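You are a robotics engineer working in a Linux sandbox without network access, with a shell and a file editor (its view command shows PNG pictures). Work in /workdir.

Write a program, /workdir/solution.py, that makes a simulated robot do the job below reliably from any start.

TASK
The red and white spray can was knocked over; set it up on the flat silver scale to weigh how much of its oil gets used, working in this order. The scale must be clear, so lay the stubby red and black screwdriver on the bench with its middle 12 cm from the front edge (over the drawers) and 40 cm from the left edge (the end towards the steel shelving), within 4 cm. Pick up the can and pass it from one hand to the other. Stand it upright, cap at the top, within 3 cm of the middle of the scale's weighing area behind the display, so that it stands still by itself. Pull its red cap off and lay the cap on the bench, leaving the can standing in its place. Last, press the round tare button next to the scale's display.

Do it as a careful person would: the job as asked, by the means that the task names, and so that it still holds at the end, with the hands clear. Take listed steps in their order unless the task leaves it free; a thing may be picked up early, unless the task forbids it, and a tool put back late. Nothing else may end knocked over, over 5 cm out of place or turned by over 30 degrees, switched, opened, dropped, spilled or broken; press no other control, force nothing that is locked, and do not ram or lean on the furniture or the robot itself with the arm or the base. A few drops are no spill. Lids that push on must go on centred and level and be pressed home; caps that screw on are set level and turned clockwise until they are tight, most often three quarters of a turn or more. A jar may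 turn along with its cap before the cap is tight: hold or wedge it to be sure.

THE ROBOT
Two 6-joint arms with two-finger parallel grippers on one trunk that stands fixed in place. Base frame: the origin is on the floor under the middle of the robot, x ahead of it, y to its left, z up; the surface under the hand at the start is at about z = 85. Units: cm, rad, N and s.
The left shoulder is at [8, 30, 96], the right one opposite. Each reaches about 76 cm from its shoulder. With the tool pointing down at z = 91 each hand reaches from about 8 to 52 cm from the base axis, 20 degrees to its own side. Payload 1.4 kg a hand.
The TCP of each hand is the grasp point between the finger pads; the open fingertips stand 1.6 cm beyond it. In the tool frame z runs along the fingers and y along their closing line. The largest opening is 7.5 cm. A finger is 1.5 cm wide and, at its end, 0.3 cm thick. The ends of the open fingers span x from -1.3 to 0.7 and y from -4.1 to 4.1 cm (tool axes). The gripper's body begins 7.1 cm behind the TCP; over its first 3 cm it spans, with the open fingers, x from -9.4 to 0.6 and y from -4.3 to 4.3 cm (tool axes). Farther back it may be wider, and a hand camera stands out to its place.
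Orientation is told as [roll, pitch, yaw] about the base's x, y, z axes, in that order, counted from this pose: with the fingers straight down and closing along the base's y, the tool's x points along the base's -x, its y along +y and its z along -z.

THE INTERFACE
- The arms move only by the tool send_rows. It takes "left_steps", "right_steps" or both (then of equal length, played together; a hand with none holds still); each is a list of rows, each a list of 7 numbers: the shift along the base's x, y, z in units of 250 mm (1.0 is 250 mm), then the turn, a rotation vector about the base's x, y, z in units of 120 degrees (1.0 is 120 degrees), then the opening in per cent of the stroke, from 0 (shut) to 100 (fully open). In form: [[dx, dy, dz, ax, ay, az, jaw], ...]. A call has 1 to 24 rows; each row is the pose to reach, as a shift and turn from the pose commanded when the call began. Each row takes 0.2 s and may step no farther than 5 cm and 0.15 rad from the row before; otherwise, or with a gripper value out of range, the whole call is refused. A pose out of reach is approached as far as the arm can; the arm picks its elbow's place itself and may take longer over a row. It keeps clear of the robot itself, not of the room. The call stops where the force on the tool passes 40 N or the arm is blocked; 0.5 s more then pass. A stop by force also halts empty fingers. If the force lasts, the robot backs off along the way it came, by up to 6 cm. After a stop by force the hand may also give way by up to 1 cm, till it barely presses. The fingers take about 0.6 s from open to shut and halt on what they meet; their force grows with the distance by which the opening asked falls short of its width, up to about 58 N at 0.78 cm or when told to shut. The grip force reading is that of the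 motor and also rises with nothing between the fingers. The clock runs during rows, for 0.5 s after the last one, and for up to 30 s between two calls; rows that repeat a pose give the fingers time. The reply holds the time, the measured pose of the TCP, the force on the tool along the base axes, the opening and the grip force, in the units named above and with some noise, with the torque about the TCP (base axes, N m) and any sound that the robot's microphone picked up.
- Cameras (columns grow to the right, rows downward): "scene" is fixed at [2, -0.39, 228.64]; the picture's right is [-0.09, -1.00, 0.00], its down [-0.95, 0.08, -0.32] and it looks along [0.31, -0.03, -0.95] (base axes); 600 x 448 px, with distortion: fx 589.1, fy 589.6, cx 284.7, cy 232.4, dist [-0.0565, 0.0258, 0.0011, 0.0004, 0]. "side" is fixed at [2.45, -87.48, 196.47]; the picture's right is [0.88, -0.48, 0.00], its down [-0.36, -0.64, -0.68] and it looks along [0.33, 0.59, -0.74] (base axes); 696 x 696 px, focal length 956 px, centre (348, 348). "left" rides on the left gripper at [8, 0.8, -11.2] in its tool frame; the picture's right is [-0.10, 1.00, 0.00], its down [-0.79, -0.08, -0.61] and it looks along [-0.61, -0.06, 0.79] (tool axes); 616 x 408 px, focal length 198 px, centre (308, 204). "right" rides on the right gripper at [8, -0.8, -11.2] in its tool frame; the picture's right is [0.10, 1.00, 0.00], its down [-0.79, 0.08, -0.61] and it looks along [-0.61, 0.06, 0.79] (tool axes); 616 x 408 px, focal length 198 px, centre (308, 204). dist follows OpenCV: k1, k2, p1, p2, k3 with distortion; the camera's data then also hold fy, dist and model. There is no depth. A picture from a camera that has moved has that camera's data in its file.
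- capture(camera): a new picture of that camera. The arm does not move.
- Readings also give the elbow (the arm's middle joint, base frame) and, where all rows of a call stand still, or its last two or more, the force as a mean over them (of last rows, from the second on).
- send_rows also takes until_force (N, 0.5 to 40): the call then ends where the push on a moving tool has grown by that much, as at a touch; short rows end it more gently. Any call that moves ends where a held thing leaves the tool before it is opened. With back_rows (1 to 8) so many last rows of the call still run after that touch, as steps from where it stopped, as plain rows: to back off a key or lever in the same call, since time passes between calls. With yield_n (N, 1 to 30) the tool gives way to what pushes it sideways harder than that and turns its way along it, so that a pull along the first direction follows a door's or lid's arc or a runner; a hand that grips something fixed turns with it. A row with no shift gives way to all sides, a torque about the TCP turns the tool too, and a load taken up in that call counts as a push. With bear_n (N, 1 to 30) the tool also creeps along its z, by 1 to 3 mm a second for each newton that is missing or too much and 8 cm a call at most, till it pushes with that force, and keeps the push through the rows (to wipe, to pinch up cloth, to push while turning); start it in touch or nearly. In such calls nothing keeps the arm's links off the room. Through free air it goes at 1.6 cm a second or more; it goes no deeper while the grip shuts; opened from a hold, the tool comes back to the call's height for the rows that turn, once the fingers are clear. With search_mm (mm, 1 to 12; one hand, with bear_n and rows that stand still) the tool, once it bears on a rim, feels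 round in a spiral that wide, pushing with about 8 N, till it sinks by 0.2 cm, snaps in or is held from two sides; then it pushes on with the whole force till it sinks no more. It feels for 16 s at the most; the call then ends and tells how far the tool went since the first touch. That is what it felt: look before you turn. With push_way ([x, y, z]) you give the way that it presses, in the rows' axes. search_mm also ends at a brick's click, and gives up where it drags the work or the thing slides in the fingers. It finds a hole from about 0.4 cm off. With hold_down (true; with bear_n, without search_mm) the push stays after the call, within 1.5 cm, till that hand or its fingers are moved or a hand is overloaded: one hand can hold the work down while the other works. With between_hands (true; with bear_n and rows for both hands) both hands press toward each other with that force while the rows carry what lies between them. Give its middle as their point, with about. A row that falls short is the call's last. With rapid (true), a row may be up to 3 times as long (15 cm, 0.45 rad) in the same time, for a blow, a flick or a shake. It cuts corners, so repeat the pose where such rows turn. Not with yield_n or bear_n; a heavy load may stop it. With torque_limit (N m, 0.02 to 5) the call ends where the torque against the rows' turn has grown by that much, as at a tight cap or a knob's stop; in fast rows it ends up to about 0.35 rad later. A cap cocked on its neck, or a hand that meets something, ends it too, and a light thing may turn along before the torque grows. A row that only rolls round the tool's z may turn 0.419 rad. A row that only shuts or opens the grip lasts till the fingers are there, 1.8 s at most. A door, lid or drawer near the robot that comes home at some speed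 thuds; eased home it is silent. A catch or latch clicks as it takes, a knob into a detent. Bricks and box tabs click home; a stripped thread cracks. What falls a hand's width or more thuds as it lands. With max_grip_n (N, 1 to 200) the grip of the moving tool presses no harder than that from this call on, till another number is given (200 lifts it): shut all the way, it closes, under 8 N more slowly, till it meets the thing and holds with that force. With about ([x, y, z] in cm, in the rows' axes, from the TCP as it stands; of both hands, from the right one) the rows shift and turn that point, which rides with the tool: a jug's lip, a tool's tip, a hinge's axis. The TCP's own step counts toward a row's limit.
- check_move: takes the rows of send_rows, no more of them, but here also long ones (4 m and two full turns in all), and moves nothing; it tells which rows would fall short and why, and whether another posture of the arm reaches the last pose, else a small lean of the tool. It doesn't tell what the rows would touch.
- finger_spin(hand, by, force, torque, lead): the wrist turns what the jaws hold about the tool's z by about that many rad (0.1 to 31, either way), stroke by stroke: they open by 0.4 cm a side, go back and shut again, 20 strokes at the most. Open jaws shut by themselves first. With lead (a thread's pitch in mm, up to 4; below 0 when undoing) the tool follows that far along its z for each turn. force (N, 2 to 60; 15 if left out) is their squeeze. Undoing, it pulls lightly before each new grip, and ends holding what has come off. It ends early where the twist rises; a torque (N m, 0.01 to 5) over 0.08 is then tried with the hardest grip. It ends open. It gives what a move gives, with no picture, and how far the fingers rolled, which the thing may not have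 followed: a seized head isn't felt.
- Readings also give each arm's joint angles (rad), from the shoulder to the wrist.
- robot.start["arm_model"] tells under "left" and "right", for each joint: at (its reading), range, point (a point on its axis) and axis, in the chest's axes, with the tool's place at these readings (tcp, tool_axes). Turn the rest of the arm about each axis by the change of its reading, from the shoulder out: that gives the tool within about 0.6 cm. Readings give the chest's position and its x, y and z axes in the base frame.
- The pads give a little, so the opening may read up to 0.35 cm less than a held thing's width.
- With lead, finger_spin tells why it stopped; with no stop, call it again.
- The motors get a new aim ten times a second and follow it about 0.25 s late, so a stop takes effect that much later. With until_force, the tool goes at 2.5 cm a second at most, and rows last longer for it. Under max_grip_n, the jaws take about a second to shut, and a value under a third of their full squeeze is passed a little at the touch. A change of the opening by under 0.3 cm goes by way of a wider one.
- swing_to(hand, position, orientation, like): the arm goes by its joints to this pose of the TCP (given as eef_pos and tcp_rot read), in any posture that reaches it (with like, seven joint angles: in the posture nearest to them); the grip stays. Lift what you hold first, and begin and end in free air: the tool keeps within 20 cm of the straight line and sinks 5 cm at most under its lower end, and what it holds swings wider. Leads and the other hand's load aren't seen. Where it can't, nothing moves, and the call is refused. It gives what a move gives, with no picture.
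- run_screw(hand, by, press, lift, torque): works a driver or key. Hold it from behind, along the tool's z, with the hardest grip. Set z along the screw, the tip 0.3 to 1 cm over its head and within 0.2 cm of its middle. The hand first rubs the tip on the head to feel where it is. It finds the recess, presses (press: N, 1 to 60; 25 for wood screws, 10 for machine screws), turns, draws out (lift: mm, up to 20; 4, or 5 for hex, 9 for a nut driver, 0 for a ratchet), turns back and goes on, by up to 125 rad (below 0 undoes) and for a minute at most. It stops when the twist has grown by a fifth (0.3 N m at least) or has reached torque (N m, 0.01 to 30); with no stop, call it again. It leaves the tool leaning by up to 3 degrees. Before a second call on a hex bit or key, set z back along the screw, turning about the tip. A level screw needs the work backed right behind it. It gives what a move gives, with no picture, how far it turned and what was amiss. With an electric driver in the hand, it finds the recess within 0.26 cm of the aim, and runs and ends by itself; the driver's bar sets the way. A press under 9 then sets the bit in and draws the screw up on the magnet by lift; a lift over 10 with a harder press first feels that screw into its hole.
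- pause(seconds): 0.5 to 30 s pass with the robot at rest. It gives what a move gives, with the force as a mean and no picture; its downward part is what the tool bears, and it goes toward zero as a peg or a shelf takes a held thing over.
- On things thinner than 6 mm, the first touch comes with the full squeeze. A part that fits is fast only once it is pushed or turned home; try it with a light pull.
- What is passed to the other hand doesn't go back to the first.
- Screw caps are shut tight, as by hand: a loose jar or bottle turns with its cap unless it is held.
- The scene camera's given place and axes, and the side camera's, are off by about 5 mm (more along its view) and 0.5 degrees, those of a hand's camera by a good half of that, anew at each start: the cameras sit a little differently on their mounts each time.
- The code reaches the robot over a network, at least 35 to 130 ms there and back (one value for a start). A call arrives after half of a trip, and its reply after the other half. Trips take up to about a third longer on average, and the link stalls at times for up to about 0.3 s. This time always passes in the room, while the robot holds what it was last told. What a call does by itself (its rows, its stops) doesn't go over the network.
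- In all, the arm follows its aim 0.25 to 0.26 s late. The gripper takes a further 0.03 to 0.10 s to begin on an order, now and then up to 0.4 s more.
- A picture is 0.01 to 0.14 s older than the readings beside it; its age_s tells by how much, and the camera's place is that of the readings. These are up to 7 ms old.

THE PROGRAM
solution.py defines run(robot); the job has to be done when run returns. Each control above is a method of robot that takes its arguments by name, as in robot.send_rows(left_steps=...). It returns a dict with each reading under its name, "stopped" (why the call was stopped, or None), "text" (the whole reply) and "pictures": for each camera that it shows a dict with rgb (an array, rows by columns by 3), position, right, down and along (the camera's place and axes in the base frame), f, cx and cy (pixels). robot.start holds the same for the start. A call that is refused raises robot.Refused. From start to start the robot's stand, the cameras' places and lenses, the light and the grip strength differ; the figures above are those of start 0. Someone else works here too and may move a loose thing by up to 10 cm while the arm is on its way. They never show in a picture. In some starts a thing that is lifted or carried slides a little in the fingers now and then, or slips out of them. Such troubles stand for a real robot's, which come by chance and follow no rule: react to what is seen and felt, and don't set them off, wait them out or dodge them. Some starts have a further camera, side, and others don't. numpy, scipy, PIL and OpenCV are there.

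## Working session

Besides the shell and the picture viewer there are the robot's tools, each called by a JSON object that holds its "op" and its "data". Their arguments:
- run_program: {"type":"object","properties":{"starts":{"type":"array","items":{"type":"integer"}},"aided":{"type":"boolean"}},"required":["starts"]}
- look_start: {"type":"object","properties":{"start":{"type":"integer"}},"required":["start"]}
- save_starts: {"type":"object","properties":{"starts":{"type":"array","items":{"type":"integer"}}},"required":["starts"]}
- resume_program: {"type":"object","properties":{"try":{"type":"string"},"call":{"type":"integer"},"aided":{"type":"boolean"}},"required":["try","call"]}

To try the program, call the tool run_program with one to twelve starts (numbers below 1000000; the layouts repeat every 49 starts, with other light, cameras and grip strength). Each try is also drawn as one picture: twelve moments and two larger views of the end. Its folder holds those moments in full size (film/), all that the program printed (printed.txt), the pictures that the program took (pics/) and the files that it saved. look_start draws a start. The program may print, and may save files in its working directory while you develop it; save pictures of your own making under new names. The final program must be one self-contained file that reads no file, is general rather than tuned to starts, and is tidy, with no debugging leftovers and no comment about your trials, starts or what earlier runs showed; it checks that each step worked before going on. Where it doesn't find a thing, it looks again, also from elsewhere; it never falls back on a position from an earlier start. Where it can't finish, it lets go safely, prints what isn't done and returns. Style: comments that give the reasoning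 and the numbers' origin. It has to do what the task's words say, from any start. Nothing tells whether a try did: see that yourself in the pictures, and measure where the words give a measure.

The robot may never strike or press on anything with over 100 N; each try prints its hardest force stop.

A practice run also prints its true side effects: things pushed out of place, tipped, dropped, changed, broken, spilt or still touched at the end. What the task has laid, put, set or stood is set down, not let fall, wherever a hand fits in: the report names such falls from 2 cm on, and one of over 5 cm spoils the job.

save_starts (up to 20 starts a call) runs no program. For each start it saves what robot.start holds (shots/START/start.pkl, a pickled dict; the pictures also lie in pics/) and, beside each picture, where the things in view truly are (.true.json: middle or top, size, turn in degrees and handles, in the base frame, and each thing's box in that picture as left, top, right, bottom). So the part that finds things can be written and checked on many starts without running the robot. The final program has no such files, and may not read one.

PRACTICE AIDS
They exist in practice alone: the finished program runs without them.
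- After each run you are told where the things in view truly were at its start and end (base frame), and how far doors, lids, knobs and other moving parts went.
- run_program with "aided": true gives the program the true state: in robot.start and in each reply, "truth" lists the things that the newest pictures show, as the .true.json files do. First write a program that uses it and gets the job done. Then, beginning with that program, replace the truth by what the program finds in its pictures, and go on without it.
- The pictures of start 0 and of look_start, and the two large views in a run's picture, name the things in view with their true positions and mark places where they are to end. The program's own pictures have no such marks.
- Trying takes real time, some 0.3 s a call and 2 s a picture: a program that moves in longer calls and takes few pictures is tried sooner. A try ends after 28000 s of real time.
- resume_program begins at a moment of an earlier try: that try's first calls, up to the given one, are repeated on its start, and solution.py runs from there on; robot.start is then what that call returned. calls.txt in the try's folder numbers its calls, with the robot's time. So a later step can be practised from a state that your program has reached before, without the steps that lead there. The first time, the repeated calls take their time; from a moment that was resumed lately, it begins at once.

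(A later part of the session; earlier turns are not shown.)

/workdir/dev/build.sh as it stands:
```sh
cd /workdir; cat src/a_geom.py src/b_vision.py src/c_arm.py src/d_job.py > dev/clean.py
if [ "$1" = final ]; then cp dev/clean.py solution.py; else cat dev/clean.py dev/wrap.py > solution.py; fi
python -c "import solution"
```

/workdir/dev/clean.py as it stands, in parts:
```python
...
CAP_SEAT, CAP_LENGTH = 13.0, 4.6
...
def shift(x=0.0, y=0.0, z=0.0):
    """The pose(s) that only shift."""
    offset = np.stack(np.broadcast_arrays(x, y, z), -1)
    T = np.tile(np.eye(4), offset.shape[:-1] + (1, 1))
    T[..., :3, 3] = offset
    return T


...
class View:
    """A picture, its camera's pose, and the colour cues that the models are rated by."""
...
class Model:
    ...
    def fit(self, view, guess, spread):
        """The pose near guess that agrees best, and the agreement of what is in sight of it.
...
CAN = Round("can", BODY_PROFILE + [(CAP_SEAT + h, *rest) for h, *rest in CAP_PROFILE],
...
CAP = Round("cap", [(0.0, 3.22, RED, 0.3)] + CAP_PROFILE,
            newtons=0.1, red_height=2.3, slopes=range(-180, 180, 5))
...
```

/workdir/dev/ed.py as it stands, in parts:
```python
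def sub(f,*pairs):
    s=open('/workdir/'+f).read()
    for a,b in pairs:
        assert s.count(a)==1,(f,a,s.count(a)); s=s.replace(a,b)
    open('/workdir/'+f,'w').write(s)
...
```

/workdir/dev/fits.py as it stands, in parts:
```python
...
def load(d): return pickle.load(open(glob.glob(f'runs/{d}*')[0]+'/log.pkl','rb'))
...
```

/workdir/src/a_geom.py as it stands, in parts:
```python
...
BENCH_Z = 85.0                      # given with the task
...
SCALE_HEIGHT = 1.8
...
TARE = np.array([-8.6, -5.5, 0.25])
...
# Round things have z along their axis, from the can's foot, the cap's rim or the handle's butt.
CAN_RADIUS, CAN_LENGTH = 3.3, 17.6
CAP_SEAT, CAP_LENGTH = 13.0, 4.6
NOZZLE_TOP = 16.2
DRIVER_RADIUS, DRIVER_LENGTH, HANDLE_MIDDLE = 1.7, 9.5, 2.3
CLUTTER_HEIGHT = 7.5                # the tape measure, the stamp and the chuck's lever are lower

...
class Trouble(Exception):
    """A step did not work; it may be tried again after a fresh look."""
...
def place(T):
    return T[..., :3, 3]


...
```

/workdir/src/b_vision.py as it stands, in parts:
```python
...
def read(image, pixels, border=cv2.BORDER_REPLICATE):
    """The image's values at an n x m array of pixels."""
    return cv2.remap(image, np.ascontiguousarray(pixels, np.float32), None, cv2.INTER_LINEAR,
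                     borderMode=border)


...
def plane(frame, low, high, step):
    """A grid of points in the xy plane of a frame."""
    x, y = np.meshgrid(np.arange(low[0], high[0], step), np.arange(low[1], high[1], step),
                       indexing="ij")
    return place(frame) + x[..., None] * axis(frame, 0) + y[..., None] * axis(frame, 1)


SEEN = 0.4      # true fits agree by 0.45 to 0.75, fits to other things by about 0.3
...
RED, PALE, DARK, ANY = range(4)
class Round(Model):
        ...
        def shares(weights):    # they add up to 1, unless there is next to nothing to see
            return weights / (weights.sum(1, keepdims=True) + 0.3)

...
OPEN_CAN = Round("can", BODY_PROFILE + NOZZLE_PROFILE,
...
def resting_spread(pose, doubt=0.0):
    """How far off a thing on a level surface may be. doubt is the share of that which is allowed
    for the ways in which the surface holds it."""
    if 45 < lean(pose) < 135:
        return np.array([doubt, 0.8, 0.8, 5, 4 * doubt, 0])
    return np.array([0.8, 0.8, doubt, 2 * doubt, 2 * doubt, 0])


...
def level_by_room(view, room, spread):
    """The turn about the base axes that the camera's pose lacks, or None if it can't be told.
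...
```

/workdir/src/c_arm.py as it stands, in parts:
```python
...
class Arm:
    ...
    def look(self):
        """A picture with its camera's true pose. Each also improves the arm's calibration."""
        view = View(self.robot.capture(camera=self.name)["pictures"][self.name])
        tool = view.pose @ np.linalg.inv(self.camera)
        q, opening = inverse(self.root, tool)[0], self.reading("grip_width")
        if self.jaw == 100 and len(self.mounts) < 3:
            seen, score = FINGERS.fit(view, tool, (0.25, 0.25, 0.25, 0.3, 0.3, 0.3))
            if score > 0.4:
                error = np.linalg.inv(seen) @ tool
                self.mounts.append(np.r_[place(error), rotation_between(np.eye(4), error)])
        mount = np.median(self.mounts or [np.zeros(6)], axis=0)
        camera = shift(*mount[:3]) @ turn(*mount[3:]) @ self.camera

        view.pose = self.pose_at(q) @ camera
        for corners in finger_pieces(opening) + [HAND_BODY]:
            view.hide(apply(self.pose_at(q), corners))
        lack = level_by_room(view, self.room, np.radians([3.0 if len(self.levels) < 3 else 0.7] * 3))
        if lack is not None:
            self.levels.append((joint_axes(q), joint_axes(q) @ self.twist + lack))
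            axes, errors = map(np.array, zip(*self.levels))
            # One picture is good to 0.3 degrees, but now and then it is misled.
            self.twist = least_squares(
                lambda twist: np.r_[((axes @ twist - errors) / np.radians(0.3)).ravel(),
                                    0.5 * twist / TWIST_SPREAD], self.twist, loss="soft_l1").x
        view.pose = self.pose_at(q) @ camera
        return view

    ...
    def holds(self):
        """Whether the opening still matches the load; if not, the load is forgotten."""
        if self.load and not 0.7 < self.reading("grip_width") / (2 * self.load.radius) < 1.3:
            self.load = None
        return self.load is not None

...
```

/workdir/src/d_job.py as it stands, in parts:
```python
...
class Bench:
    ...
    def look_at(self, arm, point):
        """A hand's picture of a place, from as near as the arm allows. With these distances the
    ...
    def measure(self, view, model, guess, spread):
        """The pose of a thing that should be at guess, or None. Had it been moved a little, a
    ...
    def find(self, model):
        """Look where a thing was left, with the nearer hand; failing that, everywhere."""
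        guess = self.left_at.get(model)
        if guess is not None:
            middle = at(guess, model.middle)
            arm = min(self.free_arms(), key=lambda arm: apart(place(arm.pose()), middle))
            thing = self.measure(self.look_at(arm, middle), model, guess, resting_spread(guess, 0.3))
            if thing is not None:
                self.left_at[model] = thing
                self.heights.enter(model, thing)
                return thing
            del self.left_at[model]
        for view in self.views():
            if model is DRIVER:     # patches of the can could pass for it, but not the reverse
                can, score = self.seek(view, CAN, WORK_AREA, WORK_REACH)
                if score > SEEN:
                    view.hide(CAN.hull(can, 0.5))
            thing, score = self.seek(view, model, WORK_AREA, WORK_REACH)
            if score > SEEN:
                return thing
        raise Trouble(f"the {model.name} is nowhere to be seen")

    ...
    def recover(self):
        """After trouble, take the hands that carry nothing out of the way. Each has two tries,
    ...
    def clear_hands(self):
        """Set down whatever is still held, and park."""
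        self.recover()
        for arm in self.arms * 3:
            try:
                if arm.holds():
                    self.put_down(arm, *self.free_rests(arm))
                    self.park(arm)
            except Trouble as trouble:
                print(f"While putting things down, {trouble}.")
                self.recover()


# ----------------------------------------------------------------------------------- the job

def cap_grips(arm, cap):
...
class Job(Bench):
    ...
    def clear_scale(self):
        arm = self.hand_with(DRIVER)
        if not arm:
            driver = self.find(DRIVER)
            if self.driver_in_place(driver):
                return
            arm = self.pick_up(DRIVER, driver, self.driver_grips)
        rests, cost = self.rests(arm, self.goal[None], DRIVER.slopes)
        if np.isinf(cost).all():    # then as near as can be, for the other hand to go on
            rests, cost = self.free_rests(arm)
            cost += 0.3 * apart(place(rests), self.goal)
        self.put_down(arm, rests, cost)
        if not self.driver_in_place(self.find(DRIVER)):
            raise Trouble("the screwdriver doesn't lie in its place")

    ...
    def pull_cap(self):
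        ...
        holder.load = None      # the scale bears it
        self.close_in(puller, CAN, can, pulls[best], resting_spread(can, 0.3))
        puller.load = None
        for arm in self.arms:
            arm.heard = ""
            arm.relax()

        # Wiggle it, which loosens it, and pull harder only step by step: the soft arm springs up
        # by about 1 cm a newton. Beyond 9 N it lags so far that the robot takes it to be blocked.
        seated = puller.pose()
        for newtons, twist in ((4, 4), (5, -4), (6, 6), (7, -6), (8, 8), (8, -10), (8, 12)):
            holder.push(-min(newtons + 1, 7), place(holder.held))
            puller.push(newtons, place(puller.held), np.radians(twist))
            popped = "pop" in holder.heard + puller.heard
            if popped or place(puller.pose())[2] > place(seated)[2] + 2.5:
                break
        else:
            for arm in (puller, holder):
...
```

```bash
cd /workdir && cat src/b_vision.py
```

```text
# ------------------------------------------------------------------------------------ vision

class View:
    """A picture, its camera's pose, and the colour cues that the models are rated by."""

    def __init__(self, picture):
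        self.rgb = np.asarray(picture["rgb"], np.uint8)
        self.focal = np.array([picture["f"], picture.get("fy", picture["f"])])
        # The given centre counts from the picture's corner, array indices from a pixel's middle.
        self.centre = np.array([picture["cx"], picture["cy"]]) - 0.5
        self.dist = picture.get("dist")
        self.pose = shift(*picture["position"])
        self.pose[:3, :3] = Rotation.from_matrix(
            np.array([picture[k] for k in ("right", "down", "along")]).T).as_matrix()
        self.clear = np.ones(self.rgb.shape[:2], np.float32)    # 0 where the own hand hides it

        # Ratios of colours, so that exposure and shade matter little; the 12 grey levels that
        # are added keep the grain of dark parts from counting.
        r, g, b = cv2.split(cv2.GaussianBlur(self.rgb.astype(np.float32), (0, 0), 0.6) + 12)
        redness = (r - np.maximum(g, b)) / r
        light = np.log((r + g + b) / 3)
        self.tone = np.dstack([light, 1.5 * np.log(r / g), 1.5 * np.log(b / g)])
        red = ramp(redness, 0.2, 0.45)
        lit = ramp(light - np.median(light), -0.75, -0.25)
        self.kinds = np.dstack([red, (1 - red) * lit, (1 - red) * (1 - lit), np.ones_like(red)])

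    def project(self, points):
        local = ((points - place(self.pose)) @ self.pose[:3, :3]).astype(np.float32)
        depth = np.maximum(local[..., 2], 0.05)
        x, y = local[..., 0] / depth, local[..., 1] / depth
        if self.dist is not None:
            k1, k2, p1, p2, k3 = map(float, self.dist)
            r2 = x * x + y * y
            gain = 1 + r2 * (k1 + r2 * (k2 + r2 * k3))
            x, y = (x * gain + 2 * p1 * x * y + p2 * (r2 + 2 * x * x),
                    y * gain + 2 * p2 * x * y + p1 * (r2 + 2 * y * y))
        return (np.stack([x, y], -1) * self.focal + self.centre).astype(np.float32)

    def rays(self, pixels):
        """Directions through n pixels, in the camera's frame."""
        flat = (pixels - self.centre) / self.focal
        if self.dist is not None and len(flat):
            flat = cv2.undistortPoints(flat[:, None], np.eye(3), np.float64(self.dist))[:, 0]
        return np.c_[flat, np.ones(len(flat))]

    def hide(self, points):
        """Leave out what lies behind the hull of these points."""
        ahead = points[(points - place(self.pose)) @ axis(self.pose) > 0.5]
        if len(ahead):
            cv2.fillConvexPoly(self.clear, cv2.convexHull(np.int32(self.project(ahead).round())), 0)

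    def edges(self, points, beyond):
        """How marked (0 to 1) an edge is at points, across the way to beyond; and the pixels
        just inside of it."""
        pixels = self.project(points)
        step = 1.1 * unit(self.project(beyond) - pixels)
        jump = np.linalg.norm(read(self.tone, pixels + step) - read(self.tone, pixels - step),
                              axis=-1)
        return jump / (jump + 0.3), pixels - 1.6 * step


def read(image, pixels, border=cv2.BORDER_REPLICATE):
    """The image's values at an n x m array of pixels."""
    return cv2.remap(image, np.ascontiguousarray(pixels, np.float32), None, cv2.INTER_LINEAR,
                     borderMode=border)


def in_sight(view, pixels):
    return read(view.clear, pixels, cv2.BORDER_CONSTANT)


def plane(frame, low, high, step):
    """A grid of points in the xy plane of a frame."""
    x, y = np.meshgrid(np.arange(low[0], high[0], step), np.arange(low[1], high[1], step),
                       indexing="ij")
    return place(frame) + x[..., None] * axis(frame, 0) + y[..., None] * axis(frame, 1)


SEEN = 0.4      # true fits agree by 0.45 to 0.75, fits to other things by about 0.3


class Model:
    """A thing's look. probe() tells, for each pose and each of many spots, how well the picture
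    agrees there (0 to 1), and that spot's weight, which is 0 where it is out of sight."""

    middle = np.zeros(3)

    def rate(self, view, poses):
        """Agreement for many poses; a spot out of sight counts as a poor match."""
        scores = []
        for chunk in np.array_split(poses, len(poses) // 1500 + 1):
            agree, weight = self.probe(view, chunk)
            scores.append(0.3 + ((agree - 0.3) * weight).sum(1))
        return np.concatenate(scores)

    def fit(self, view, guess, spread):
        """The pose near guess that agrees best, and the agreement of what is in sight of it.

        spread is how far off guess may be along and about its own axes, in cm and degrees. The
        search draws poses, keeps the best tenth and draws again round those."""
        spread = np.r_[spread[:3], np.radians(spread[3:])]
        pivot = shift(*self.middle)

        def poses(steps):
            steps = (steps * spread).T
            return guess @ pivot @ shift(*steps[:3]) @ turn(*steps[3:]) @ np.linalg.inv(pivot)

        random = np.random.default_rng(0)
        mean, cover = np.zeros(6), np.eye(6)
        best = np.zeros((1, 6))
        for count in [1200, 600, 400] + [240] * 15:
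            steps = np.vstack([mean, best[:5], random.multivariate_normal(mean, cover, count)])
            steps[:, spread == 0] = 0
            agree, weight = self.probe(view, poses(steps))
            if count < 400:     # the same spots for all, else the fit is drawn into full sight
                weight = weight[:1]
            score = ((agree - 0.3) * weight).sum(1) - 0.002 * (steps ** 2).sum(1)
            best = steps[np.argsort(-score)[:24]]
            mean = best.mean(0)
            cover = 0.4 * cover + 0.6 * np.cov(best.T)
        pose = poses(np.array([mean, best[0]]))
        agree, weight = self.probe(view, pose)
        score = (agree * weight).sum(1) / np.maximum(weight.sum(1), 0.4)
        chosen = int(score[1] > score[0] + 0.02)
        return pose[chosen], score[chosen]

    def best_of(self, view, guesses):
        """Fit from each (pose, spread). The first is the likeliest: others must beat it clearly."""
        fits = [self.fit(view, pose, spread) for pose, spread in guesses]
        scores = self.rate(view, np.array([pose for pose, _ in fits]))
        scores[0] += 0.04
        return fits[scores.argmax()]

    def search(self, view, poses, spread):
        """Fit the few best of many rough poses; the winner and its agreement."""
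        found, top = None, 0.0
        scores = self.rate(view, poses) if len(poses) else np.zeros(0)
        for _ in range(3):
            if not len(poses):
                break
            first = poses[scores.argmax()]
            pose = self.fit(view, first, spread)[0]
            score = self.rate(view, pose[None])[0]
            if score > top:
                found, top = pose, score
            other = ((np.linalg.norm(place(poses) - place(first), axis=1) > 2.5)
                     & (scores > top - 0.2))
            poses, scores = poses[other], scores[other]
        return found, top


RED, PALE, DARK, ANY = range(4)


class Round(Model):
    """A thing turned about its z. Its profile is a list of bands, each given by the height and
    radius at which it ends, its colour, and how much that colour counts."""

    ACROSS = np.linspace(-0.8, 0.8, 5)      # shares of the part of a ring that faces the camera

    def __init__(self, name, profile, newtons, red_height, slopes):
        self.name, self.newtons = name, newtons
        self.red_height = red_height        # of the red part that it is found by
        self.slopes = slopes                # degrees from upright at which it may be let go
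        self.waist, self.radius = max(profile, key=lambda band: band[1])[:2]
        self.length = profile[-1][0]
        self.middle = self.length / 2 * UP
        self.opening = min(STROKE, 2 * self.radius + 3)

        corners = np.array([(0, 0)] + [band[:2] for band in profile])
        runs = np.diff(corners, axis=0) + [1e-4, 0]
        kinds = [band[2] for band in profile]
        self.bands = np.c_[corners[:-1], unit(runs)].T
        # A spot's angle round the axis is a mix of the angles at which the bands turn out of
        # sight. Along a band the outline keeps that band's angle, and round a corner of the
        # profile it passes to the next one's.
        own = np.eye(len(profile))
        faces, seams, outline = [], [], []
        for i, (_, _, kind, weight) in enumerate(profile):
            count = int(np.clip(1.5 * np.linalg.norm(runs[i]), 2, 6 if runs[i, 0] > 0.1 else 2))
            for t in (np.arange(count) + 0.5) / count:
                ring = corners[i] + t * runs[i]
                faces += [(*ring, *unit(runs[i]), kind, weight / count, *share * own[i])
                          for share in self.ACROSS if weight]
                outline += [(*ring, *side * runs[i] / count, kind, *side * own[i], *0 * own[i])
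                            for side in (1, -1) if runs[i, 0] > 0.1]
            if corners[i, 1] > 1 and heading(runs[i - 1]) - heading(runs[i]) > 0.3:
                change = own[i] - own[i - 1]
                outline += [(*corners[i], 0, 0, max(kind, kinds[i - 1]),
                             *side * (own[i - 1] + t * change), *change / 8)
                            for t, side in zip(*grid(np.arange(0.5, 8) / 8, [1, -1]))]
            for j, way in ((i - 1, -1), (i + 1, 1)):    # an edge runs round where the red ends
                if kind == RED and 0 <= j < len(kinds) and kinds[j] != RED:
                    seams += [(*corners[max(i, j)], *unit(runs[i]), way, *share * own[i])
                              for share in self.ACROSS]
        self.faces, self.seams, self.outline = (
            np.float32(spots).reshape(-1, columns + len(own)).T
            for spots, columns in ((faces, 6), (seams, 5), (outline, 5 + len(own))))

    def hull(self, pose, margin=0.0):
        """Points of a cylinder round the thing."""
        return apply(pose, np.vstack([(self.radius + margin) * circle(12) + height * UP
                                      for height in np.linspace(-margin, self.length + margin, 5)]))

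    def probe(self, view, poses):
        eye = at(np.linalg.inv(poses), place(view.pose))
        poses = poses @ turn(z=heading(eye))        # now the camera lies in the xz plane
        out, up = np.hypot(eye[:, :1], eye[:, 1:2]) + 1e-6, eye[:, 2:]
        eye = np.stack([out, 0 * out, up], -1)
        h, r, dh, dr = self.bands
        limits = np.float32(np.arccos(np.clip((r + dr / dh * (up - h)) / out, -1, 1)))

        def vectors(angle, along, outward, around=0):
            c, s = np.cos(angle), np.sin(angle)
            return np.stack([outward * c - around * s, outward * s + around * c, along + 0 * c], -1)

        def spots(h, r, angle):
            """Points, and directions to the camera, which are 0 where the waist hides them."""
            points = vectors(angle, h, r)
            rays = eye - points
            t = (self.waist - h) / (rays[..., 2] + 1e-9)
            hidden = (t > 0) & (np.linalg.norm((points + t[..., None] * rays)[..., :2], axis=-1)
                                < self.radius - 0.05)
            return points, unit(rays) * ~hidden[..., None]

        def match(pixels, kinds):
            return read(view.kinds, pixels)[:, np.arange(len(kinds)), kinds.astype(int)]

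        def shares(weights):    # they add up to 1, unless there is next to nothing to see
            return weights / (weights.sum(1, keepdims=True) + 0.3)

        # Each part has agreements, weights and pixels. Spots count by how large they look.
        h, r, dh, dr, kind, weight = self.faces[:6]
        angle = limits @ self.faces[6:]
        points, rays = spots(h, r, angle)
        pixels = view.project(apply(poses, points))
        facing = np.maximum(0, (rays * vectors(angle, -dr, dh)).sum(-1))
        parts = [(match(pixels, kind), 0.3 * shares(weight * facing), pixels)]

        h, r, dh, dr, kind = self.outline[:5]
        angle, change = (limits @ mix for mix in np.split(self.outline[5:], 2))
        points, rays = spots(h, r, angle)
        normals = np.cross(vectors(angle, dh, dr, r * change), rays)
        size = shares(np.linalg.norm(normals, axis=-1) * (abs(np.sin(angle)) > 0.01)
                      * np.where(kind == RED, 2, 1))        # red stands out against all
        beyond = apply(poses, points + 0.6 * unit(normals))
        marked, inside = view.edges(apply(poses, points), beyond)
        parts.append((marked * (0.3 + 0.7 * match(inside, kind)), 0.45 * size, inside))
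        pixels = view.project(beyond)       # the red must not go on outside
        parts.append((0.6 - 0.6 * read(view.kinds, pixels)[..., RED], 0.15 * size, pixels))

        if self.seams.size:
            h, r, dh, dr, way = self.seams[:5]
            angle = limits @ self.seams[5:]
            points, rays = spots(h, r, angle)
            marked, inside = view.edges(apply(poses, points), apply(
                poses, points + 0.1 * vectors(angle, way * dh, way * dr)))
            facing = np.maximum(0, (rays * vectors(angle, -dr, dh)).sum(-1))
            parts.append((marked * read(view.kinds, inside)[..., RED], 0.1 * shares(facing), inside))

        agree, weight, pixels = (np.concatenate(column, 1) for column in zip(*parts))
        return agree, weight * in_sight(view, pixels)


# Profiles measured in close pictures. The lower half of the can's label is red in front and
# mostly white behind, so its colour is left open, like that of bare metal.
BODY_PROFILE = [(0.0, 3.3, ANY, 0), (0.5, 3.24, ANY, 0), (1.67, 3.22, RED, 0.7),
                (6.2, 3.22, ANY, 0), (13.0, 3.22, PALE, 0.7)]
CAP_PROFILE = [(3.95, 3.1, RED, 1.0), (4.55, 2.8, RED, 0.2), (4.6, 0.0, RED, 0.5)]
NOZZLE_PROFILE = [(14.2, 1.6, ANY, 0), (14.2, 0.6, ANY, 0), (16.2, 0.6, ANY, 0)]
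DRIVER_PROFILE = [(0.0, 0.3, RED, 0), (0.5, 1.25, RED, 0.4), (0.92, 1.7, RED, 0.4),
                  (2.4, 1.66, DARK, 0.6), (4.07, 1.35, DARK, 0.5), (4.07, 1.15, DARK, 0),
                  (5.15, 1.1, RED, 0.6), (5.15, 0.3, RED, 0.2), (9.5, 0.3, ANY, 0)]
# The weights are what the scale shows.
CAN = Round("can", BODY_PROFILE + [(CAP_SEAT + h, *rest) for h, *rest in CAP_PROFILE],
            newtons=3.1, red_height=15.3, slopes=[-90, 0, 90])
OPEN_CAN = Round("can", BODY_PROFILE + NOZZLE_PROFILE,
                 newtons=3.0, red_height=1.1, slopes=[-90, 0, 90])
CAP = Round("cap", [(0.0, 3.22, RED, 0.3)] + CAP_PROFILE,
            newtons=0.1, red_height=2.3, slopes=range(-180, 180, 5))
DRIVER = Round("screwdriver", DRIVER_PROFILE,
               newtons=0.8, red_height=4.6, slopes=[-102, -98, -94, -90, 90, 94, 98, 102])


def rectangle(centre, half, margin, count):
    """Points along a rectangle's sides, and the outward directions."""
    t = np.linspace(-1, 1, count)[:, None]
    points, normals = [], []
    for i, sign in zip(*grid([0, 1], [-1, 1])):
        out, along = sign * np.eye(3)[i], np.eye(3)[1 - i]
        points.append(centre + half[i] * out + t * (half[1 - i] - margin) * along)
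        normals.append(np.tile(out, (count, 1)))
    return np.vstack(points), np.vstack(normals)


def circle(count):
    return axis(turn(z=np.arange(count) * 2 * np.pi / count), 0)


class Scale(Model):
    """The top mirrors the room, so only edges and local contrasts count: the outline, the
    greenish display and the dark button."""

    name = "scale"

    def probe(self, view, poses):
        rim, rim_out = rectangle(np.zeros(3), SCALE_HALF - 0.05, 2.0, 12)   # round corners
        display, display_out = rectangle(DISPLAY, DISPLAY_HALF, 0.3, 6)
        ring = circle(12)
        parts = []
        for points, out, weight in ((rim, rim_out, 0.4), (display, display_out, 0.2),
                                    (TARE + TARE_RADIUS * ring, ring, 0.1)):
            parts.append((*view.edges(apply(poses, points), apply(poses, points + 0.1 * out)),
                          weight))
        # The button is darker, and the display less red and blue, than what is round them.
        for inner, outer, cue, weight in (
                (TARE + 0.6 * ring, TARE + 1.5 * ring, [2.0, 0, 0], 0.15),
                (display - 0.35 * display_out, display + 0.6 * display_out, [0, 6.0, 6.0], 0.15)):
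            pixels = view.project(apply(poses, inner))
            contrast = read(view.tone, view.project(apply(poses, outer))) - read(view.tone, pixels)
            parts.append((np.tanh(contrast @ np.float32(cue)), pixels, weight))
        return (np.hstack([agree for agree, _, _ in parts]),
                np.hstack([in_sight(view, pixels) * weight / pixels.shape[1]
                           for _, pixels, weight in parts]))


class Fingers(Model):
    """The outline of the fully open fingers as their own camera sees it, in the tool frame."""

    OUTER = [(0.65, y, z) for y, z in ((4.11, 0.8), (4.18, 0.4), (4.25, 0.0), (4.38, -0.8),
                                       (4.56, -1.5), (5.08, -2.5), (5.52, -3.5))]
    INNER = [(-0.9, 3.86, 1.5), (-1.6, 3.89, 0.9), (-2.4, 3.91, 0.0), (-3.2, 3.96, -0.9),
             (-4.2, 4.02, -2.0)]
    TIP = [(0.65, 3.9, 1.45)]

    def probe(self, view, poses):
        points = np.array(self.OUTER + self.INNER + self.TIP)
        out = np.array([(0, 1, 0.3)] * len(self.OUTER) + [(0, -1, 0)] * len(self.INNER) + [UP])
        points, out = (np.vstack([a, a * [1, -1, 1]]) for a in (points, out))
        marked, inside = view.edges(apply(poses, points), apply(poses, points + 0.1 * out))
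        outside = view.project(apply(poses, points + 0.15 * out))
        darker = read(view.tone, inside)[..., 0] < read(view.tone, outside)[..., 0]
        return marked * darker, np.full(marked.shape, 1 / len(points))


SCALE, FINGERS = Scale(), Fingers()


def find_scale(view, around, reach):
    """Try the scale all ways round each dark spot that could be its button."""
    step = 0.25
    points = plane(shift(*around[:2], BENCH_Z + SCALE_HEIGHT + TARE[2]), (-reach,) * 2, (reach,) * 2, step)
    pixels = view.project(points)
    light = read(view.tone, pixels)[..., 0]
    disc = cv2.getStructuringElement(cv2.MORPH_ELLIPSE, (11, 11))       # just over the button
    spot = cv2.GaussianBlur(cv2.morphologyEx(light, cv2.MORPH_BLACKHAT, disc), (0, 0), 2.5)
    spot *= (spot == cv2.dilate(spot, disc)) * in_sight(view, pixels)
    buttons = points.reshape(-1, 3)[np.argsort(-spot.ravel())[:80]]
    which, yaw = grid(np.arange(len(buttons)), degrees(0, 357, 3))
    poses = moved(turn(z=yaw) @ shift(*-TARE), buttons[which])
    return SCALE.search(view, poses, (0.4, 0.4, 0, 0, 0, 2))


def red_places(view, around, reach, height, step):
    """Places on a level grid at that height which look red."""
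    points = plane(shift(*around[:2], height), (-reach,) * 2, (reach,) * 2, step)
    pixels = view.project(points)
    places = points[read(view.kinds, pixels)[..., RED] * in_sight(view, pixels) > 0.5]
    nearest = np.argsort(np.linalg.norm(places[:, :2] - around[:2], axis=1))
    return places[nearest[:900]]


def resting_spread(pose, doubt=0.0):
    """How far off a thing on a level surface may be. doubt is the share of that which is allowed
    for the ways in which the surface holds it."""
    if 45 < lean(pose) < 135:
        return np.array([doubt, 0.8, 0.8, 5, 4 * doubt, 0])
    return np.array([0.8, 0.8, doubt, 2 * doubt, 2 * doubt, 0])


def find_resting(view, model, around, reach, scale):
    """Search for a thing that lies or stands on the bench or the scale: try it in every way that
    puts its red part on something red."""
    step = model.radius / 3
    lies, stands = [], []
    for level in (BENCH_Z, BENCH_Z + SCALE_HEIGHT):
        places = red_places(view, around, reach, level + model.radius, step)
        which, yaw = grid(np.arange(len(places)), np.arange(36))
        poses = moved((lying(degrees(0, 350, 10)) @ shift(z=-model.red_height))[yaw], places[which])
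        lies.append(poses[surface_under(scale, at(poses, model.middle)) == level])
        if model is not DRIVER:
            places = red_places(view, around, reach, level + model.red_height, step)
            if model is OPEN_CAN:       # its red is only a band: the axis lies behind that
                places = places + model.radius * unit((places - place(view.pose)) * [1, 1, 0])
            places = places[surface_under(scale, places) == level]
            stands.append(shift(*(places - model.red_height * UP).T))
    found = [model.search(view, poses, resting_spread(poses[0]))
             for poses in map(np.concatenate, filter(None, (lies, stands))) if len(poses)]
    return max(found, key=lambda result: result[1], default=(None, 0.0))


def first_long_edge(view, frame, reach, width):
    """How far along the x of a frame on the bench the first edge lies that runs right across a
    strip from y = width[0] to width[1]; None if there is none. Things on the bench are too
    short to pass for one."""
    step = 0.2
    pixels = view.project(plane(frame, (0, width[0]), (reach, width[1]), step))
    tone = cv2.blur(read(view.tone, pixels), (15, 1))       # grain averages out along the edge
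    seen = cv2.erode(in_sight(view, pixels), np.ones((9, 19))) > 0.5
    jump = np.linalg.norm(tone[4:] - tone[:-4], axis=-1)
    strength = np.array([np.percentile(row[ok], 25) if ok.sum() * step > 11 else np.nan
                         for row, ok in zip(jump, seen[2:-2])])
    if np.isnan(strength).all():
        return None
    marked = np.flatnonzero(strength > max(0.04, 3.5 * np.nanpercentile(strength, 30)))
    if not len(marked):
        return None
    return (marked[0] + np.nanargmax(strength[marked[0]:marked[0] + 5]) + 2) * step


def beside(scale, points):
    """How far points lie outside the scale's outline (below 0: over it)."""
    return (abs((points - place(scale)) @ scale[:3, :2]) - SCALE_HALF).max(-1)


def surface_under(scale, points):
    return BENCH_Z + SCALE_HEIGHT * (beside(scale, points) < 0)


class Heights:
    """How high things may stand at each place, from a picture from above. It has no depth, so
    all that is not bare bench, or is out of sight, is taken to be as high as the tallest."""

    STEP, LOW, HIGH = 0.5, np.array([10.0, -90.0]), np.array([100.0, 90.0])

    def __init__(self, view, scale, front):
        self.scale = scale
        self.points = plane(shift(z=BENCH_Z + 1.5), self.LOW, self.HIGH, self.STEP)
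        pixels = view.project(self.points)
        tone = cv2.GaussianBlur(read(view.tone, pixels), (0, 0), 0.8)
        outside = beside(scale, self.points)
        bench = np.median(tone[(outside > 2) & (outside < 10)], axis=0)
        edge = np.linalg.norm(cv2.morphologyEx(tone, cv2.MORPH_GRADIENT, np.ones((3, 3))), axis=-1)
        thing = ((edge > 0.18) | (abs(tone - bench) > [0.6, 0.25, 0.25]).any(-1)) & (outside > 1.8)
        thing |= in_sight(view, pixels) < 0.5
        thing &= (self.points - place(front)) @ axis(front, 0) > 2      # not the edge or the floor
        thing = cv2.morphologyEx(np.uint8(thing), cv2.MORPH_CLOSE, np.ones((7, 7)))
        thing = cv2.morphologyEx(thing, cv2.MORPH_OPEN, np.ones((2, 2)))
        # What is 4 cm higher than this map's plane lies nearer to the camera than it seems.
        rays = self.points - place(view.pose)
        thing |= self.look_up(thing, self.points - 4 * rays / (rays[..., 2:] + 4))
        self.top = np.float32(np.where(thing & (outside > 1.8), BENCH_Z + CLUTTER_HEIGHT,
                                       surface_under(scale, self.points)))

    def footprint(self, model, pose, margin):
        cells = np.round((model.hull(pose)[:, :2] - self.LOW) / self.STEP).astype(np.int32)
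        area = np.zeros(self.top.shape, np.uint8)
        cv2.fillConvexPoly(area, cv2.convexHull(cells[:, ::-1].copy()), 1)
        return self.widened(area, margin) > 0

    def enter(self, model, pose):
        self.top[self.footprint(model, pose, 0)] = model.hull(pose)[:, 2].max()

    def without(self, model, pose):
        area = self.footprint(model, pose, 2.5)     # with its shadow and the slant of the view
        other = copy.copy(self)
        other.top = np.float32(np.where(area, surface_under(self.scale, self.points), self.top))
        return other

    def widened(self, image, radius):
        size = 2 * round(radius / self.STEP) + 1
        return cv2.dilate(image, cv2.getStructuringElement(cv2.MORPH_ELLIPSE, (size, size)))

    def look_up(self, image, points):
        index = np.clip(np.round((points[..., :2] - self.LOW) / self.STEP).astype(int),
                        0, np.array(image.shape) - 1)
        return image[index[..., 0], index[..., 1]]

    def near(self, points, radius):
        """The greatest height within radius of each point."""
        return self.look_up(self.widened(self.top, radius), points)


def room_lines(view):
    """The picture's straight edges, as rays through their middles and one end, and their
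    lengths in pixels."""
    grey = cv2.cvtColor(view.rgb, cv2.COLOR_RGB2GRAY)
    found = cv2.createLineSegmentDetector().detect(np.uint8(255 * (grey / 255) ** 0.7))[0]
    if found is None:
        return np.zeros((0, 3)), np.zeros((0, 3)), np.zeros(0)
    ends = found.reshape(-1, 2, 2)
    length = np.linalg.norm(ends[:, 0] - ends[:, 1], axis=1)
    off_hand = read(cv2.erode(view.clear, np.ones((15, 15))), ends).min(1) > 0.5
    keep = (length > 14) & off_hand
    return view.rays(ends[keep].mean(1)), view.rays(ends[keep, 0]), length[keep]


def level_by_room(view, room, spread):
    """The turn about the base axes that the camera's pose lacks, or None if it can't be told.

    Most straight edges in a workshop are plumb or run along the bench's sides (the axes of
    room), so they must point at one of three vanishing points."""
    middle, end, length = room_lines(view)
    if len(length) < 15:
        return None

    def misses(turns):      # pixels by which each edge's end misses each vanishing direction
        ways = room[:3, :3].T @ (turn(*turns.T) @ view.pose)[:, :3, :3]
        lines = np.cross(middle[None, :, None], ways[:, None])
        return (abs((lines * end[:, None]).sum(-1)) * view.focal[0]
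                / (np.linalg.norm(lines[..., :2], axis=-1) + 1e-9))

    tries = np.random.default_rng(0).normal(size=(1000, 3))
    support = (length * np.exp(-0.5 * (misses(tries * spread).min(2)
                                       / (0.008 * length + 0.2)) ** 2)).sum(1)
    best = tries[support.argmax()]
    for tolerance in (0.8, 0.3):
        best = least_squares(lambda x: np.r_[misses(x[None] * spread)[0].min(1), 0.05 * x], best,
                             loss="arctan", f_scale=tolerance).x
    # Two directions with several edges each are needed to pin down all three angles.
    counts = np.sort((misses(best[None] * spread)[0] < 0.3).sum(0))
    return best * spread if counts[1] >= 5 else None
```

```bash
cd /workdir && cat > dev/t20.py <<'E'
import pickle,sys,glob
sys.path.insert(0,'/workdir/dev')
from clean import *
for run in ['021_start4','021_start10','021_start19','021_start1','021_start3','018_start15','018_start17','018_start18']:
    L=pickle.load(open(f'/workdir/runs/{run}/log.pkl','rb')); out=[]
    for name,ci,pose,clear,T,score,guess in L['fits']:
        if name=='OPEN_CAN' and len(out)<4:
            v=View(list(L['calls'][ci][2]['pictures'].values())[0]); v.pose=pose; v.clear=np.float32(clear)
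            g=T@shift(z=CAP_SEAT)
            out.append('%.2f/%.2f/%.2f'%(score,CAP.fit(v,g,(0.3,0.3,0.5,3,3,0))[1],CAN.fit(v,T,(0.1,0.1,0.2,1,1,0))[1]))
    print(run,out)
E
python dev/t20.py; grep -n "" runs/021_start2/trace.txt | sed -n '/slipped out/,+32p' | grep -v "\.move" | cut -c1-170 | head -30
```

```text
021_start4 ['0.60/0.80/0.70', '0.59/0.80/0.70', '0.60/0.80/0.70', '0.60/0.79/0.71']
021_start10 ['0.62/0.15/0.38']
021_start19 ['0.63/0.18/0.39']
021_start1 ['0.66/0.15/0.41']
021_start3 ['0.64/0.17/0.40']
018_start15 ['0.61/0.15/0.37']
018_start17 ['0.64/0.17/0.41']
018_start18 ['0.64/0.16/0.41']
120: 75  TROUBLE the can slipped out of the left hand
121: 75  ===== recover
122: 76  l relax [ 46.7   3.9 106.3] az-61 p6
123: 77  l jaws 1.6 1.6 0.0 [ 46.7   3.9 106.3] az-61 p6
125: 79  l travel [ 31.  40. 105.] az20 p60 err [-0.05  0.01 -0.15] [-0.1 -0.1  0.2] sp4.8 w 1.6
126: 79  ===== get_bearings
127: 79  ===== clear_scale
128: 80  l travel [ 34.9  14.9 103. ] az-28 p60 err [-0.02  0.02  0.22] [ 0.   0.1 -0.3] sp6.0 w 1.6
129: 81  l jaws 7.5 7.49 0.0 [ 35.   14.8 102.9] az-27 p60
130: 82  l .look twist [ 0.03  2.08 -0.75  3.29] n 10 off [-0.06 -0.02 -0.4 ] mount [ 0.13 -0.04  0.24]
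131: 82  .rival 0.59 [42.2 14.8 86.7] az-73 p-0
132: 82  FIT#18 screwdriver 0.60 [42.2 14.7 86.7] az-71 p1 moved [-0.01 -0.01 -0.1 ] true [44.8, 10.0, 86.6] tilt 0 est-true [-1.1   0.23 -0.03]
133: 82  ===== stand_can
134: 83  l travel [ 31.  40. 105.] az20 p60 err [ 0.06 -0.12 -0.01] [0.1 0.2 0.4] sp4.8 w 7.49
135: 84  FIT#19 scale 0.60 [57.5 -9.8 86.8] az0 p-90 moved [0.01 0.   0.  ] 
136: 84  FIT none
137: 85  l travel [ 46.5   5.2 103. ] az-31 p50 err [0.03 0.07 0.  ] [-0.4  0.3 -0.5] sp7.9 w 7.49
138: 85  l jaws 7.5 7.49 0.1 [ 46.5   5.3 103. ] az-31 p50
139: 86  l .look twist [ 0.02  2.11 -0.8   3.32] n 11 off [-0.06 -0.02 -0.4 ] mount [ 0.13 -0.04  0.24]
140: 86  FIT#20 can 0.36 [ 48.7 -44.   85. ] az0 p-90 search true [20.7, -8.7, 7.9] tilt 90 est-true [ 27.98 -35.25  85.2 ]
141: 87  l travel [ 45.  30. 103.] az0 p60 err [-0.01  0.02  0.08] [-0.1  0.1  0.4] sp6.0 w 7.49
142: 87  l jaws 7.5 7.49 0.1 [ 45.   30.  102.9] az0 p60
143: 88  l .look twist [ 0.07  2.13 -0.73  3.35] n 12 off [-0.06 -0.02 -0.4 ] mount [ 0.13 -0.04  0.24]
144: 88  FIT#21 can 0.39 [91.2 53.3 88.3] az127 p-0 search true [20.7, -8.7, 7.9] tilt 90 est-true [65.71 68.47 80.4 ]
145: 89  l travel [ 31.  40. 105.] az20 p60 err [-0.13  0.04 -0.04] [ 0.3 -0.2  0.2] sp4.8 w 7.49
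146: 90  r travel [ 46.5  -5.2 103. ] az31 p50 err [ 0.16  0.01 -0.02] [0.1 0.2 0.4] sp8.1 w 7.48
147: 90  r jaws 7.5 7.48 0.0 [ 46.4  -5.3 102.9] az31 p50
148: 91  r .look twist [-0.82  2.56 -1.25 -5.35] n 8 off [ 0.06  0.02 -0.27] mount [-0.19  0.41  0.51]
149: 91  FIT#22 can 0.54 [66.4 66.3 88.3] az-110 p-0 search true [20.7, -8.7, 7.9] tilt 90 est-true [42.97 67.37 80.4 ]
150: 92  r travel [ 31. -40. 105.] az-20 p60 err [-0.14  0.02  0.01] [-0.3 -0.2 -0. ] sp4.9 w 7.48
```

```bash
cd /workdir && python - <<'E'
exec(open('/workdir/dev/ed.py').read())
sub('src/d_job.py',
("""        if not arm:
            cap = self.find(CAP)
            if CAP in self.left_at:
                return
""","""        if not arm and CAP not in self.left_at:     # it has slipped, maybe while over the can
            seat = self.left_at[OPEN_CAN] @ shift(z=CAP_SEAT)
            view = self.look_at(self.taker, place(seat))
            if CAP.fit(view, seat, (0.3, 0.3, 0.5, 3, 3, 0))[1] > SEEN:
                self.can, self.left_at[CAN] = CAN, self.left_at.pop(OPEN_CAN)
                raise Trouble("the cap has fallen back onto the can")
        if not arm:
            cap = self.find(CAP)
            if CAP in self.left_at:
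                return
"""),
("""                print(f"While putting things down, {trouble}.")
                self.recover()
""","""                print(f"While putting things down, {trouble}.")
                self.recover()
        for arm in self.arms:
            if arm.holds():
                print(f"The {arm.name} hand still holds the {arm.load.name}, rather than drop it.")
"""),
("""            thing = self.measure(self.look_at(arm, middle), model, guess, resting_spread(guess, 0.3))
""","""            view = self.look_at(arm, middle)
            thing = self.measure(view, model, guess, resting_spread(guess, 0.3))
"""),
("""        # by about 1 cm a newton. Beyond 9 N it lags so far that the robot takes it to be blocked.
""","""        # by about 1 cm a newton when the cap gives.
"""))
sub('src/a_geom.py',
("""CAN_RADIUS, CAN_LENGTH = 3.3, 17.6
CAP_SEAT, CAP_LENGTH = 13.0, 4.6
NOZZLE_TOP = 16.2
DRIVER_RADIUS, DRIVER_LENGTH, HANDLE_MIDDLE = 1.7, 9.5, 2.3
""","""CAP_SEAT, CAP_LENGTH = 13.0, 4.6
DRIVER_LENGTH, HANDLE_MIDDLE = 9.5, 2.3
"""))
sub('src/b_vision.py',
("""            parts.append((marked * read(view.kinds, inside)[..., RED], 0.1 * shares(facing), inside))
""","""            red = read(view.kinds, inside)[..., RED]
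            parts.append((marked * red, 0.1 * shares(facing), inside))
"""),
("""    step = 0.25
    points = plane(shift(*around[:2], BENCH_Z + SCALE_HEIGHT + TARE[2]), (-reach,) * 2, (reach,) * 2, step)
""","""    height = BENCH_Z + SCALE_HEIGHT + TARE[2]
    points = plane(shift(*around[:2], height), (-reach,) * 2, (reach,) * 2, 0.25)
"""))
sub('src/c_arm.py',
("""        lack = level_by_room(view, self.room, np.radians([3.0 if len(self.levels) < 3 else 0.7] * 3))
""","""        doubt = 3.0 if len(self.levels) < 3 else 0.7
        lack = level_by_room(view, self.room, np.radians([doubt] * 3))
"""))
E
sh dev/build.sh final; awk 'length>100 {print FILENAME": "FNR}' src/*.py; grep -n "CAN_RADIUS\|CAN_LENGTH\|NOZZLE_TOP\|DRIVER_RADIUS" src/*.py; python - <<'E'
import ast,re,collections
s=open('/workdir/solution.py').read(); t=ast.parse(s)
names=set()
for n in ast.walk(t):
    if isinstance(n,(ast.FunctionDef,ast.ClassDef)): names.add(n.name)
for n in t.body:
    if isinstance(n,ast.Assign):
        for x in ast.walk(n.targets[0]):
            if isinstance(x,ast.Name): names.add(x.id)
print([n for n in names if len(re.findall(r'\b'+n+r'\b',s))<2])
E
python -m pyflakes solution.py 2>&1 | head; cat dev/t14.py
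```

```text
[]
python3.13: No module named pyflakes
exec(open('dev/t13.py').read().split("\nif __name__")[0])
def rep(tag,arm,m,G,o,op=7.5):
    P=np.vstack([apply(standoff(m,G,t),dense(op)) for t in (0,.3,.6,1)])-o; k=min(clear(P).items(),key=lambda x:x[1])
    return '%s %s az%.0f p%.0f sp%.1f %s %.1f%s |'%(tag,arm.name[0],np.degrees(heading(axis(G))),lean(G)-90,arm.solve(G)[1],*k,'!!' if k[1]<1 else '')
class Stop(Exception): pass
for s in range(5):
    j,o=job2(s); out=[]
    can=moved(lying(np.radians(-60))@shift(z=-8.1),o+[59.4,-32.6,88.3]); others=j.heights.without(CAN,can)
    others=others.without(DRIVER,moved(lying(-np.pi/2)@shift(z=-4.75),o+[57.8,0,88.5]))
    for d in [(0,0),(5,0),(0,7),(-3,-7)]:
        T=moved(can,[*d,0]); g,c=j.can_grips(j.giver,T); c=c+j.strain(j.giver,CAN,T@g,7.5,others)+20*axis(T@g,1)[:,2]**2
        out.append(rep('can%s c%.1f h%.0f'%(d,c.min(),g[c.argmin()][2,3]),j.giver,CAN,T@g[c.argmin()],o))
    print(s,*out); out=[]
    j.heights=others; up=shift(*(o+[59.8,0,86.8]))
    a=j.taker; a.load=CAN; a.held=np.linalg.inv(shift(z=10.6)@aim(0,np.radians(12))); r,c=j.rests(a,place(up)[None],[0.]); out.append(rep('stand',a,CAN,r[c.argmin()]@np.linalg.inv(a.held),o)); a.load=None
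    j.left_at[CAN]=up; j.heights.enter(CAN,up)
    def ci(arm,m,t,g,sp):
        out.append(rep('pull',arm,m,t@g,o))
        if arm is j.giver: raise Stop
        return t
    j.close_in=ci
    try: j.pull_cap()
    except Stop: pass
    j.park=lambda a:0
    for a in j.arms:
        def tr(G,h,a=a): out.append(rep('tare',a,SCALE,G@shift(x=-3*axis(G,0)[2],z=8),o,0)); raise Stop
        a.travel=tr
    try: j.tare()
    except Stop: pass
    print('  ',*out)
```

```bash
cd /workdir && sh dev/build.sh final && cmp dev/clean.py solution.py && wc -l solution.py && grep -c "open(\|pickle\|truth" solution.py; tail -5 solution.py
```

```text
1658 solution.py
0
        except Trouble as trouble:
            print(f"While {to_do[0][1]}: {trouble}.")
            job.recover()
    job.clear_hands()
    print("Not done: " + "; ".join(name for _, name in to_do) + ".")
```

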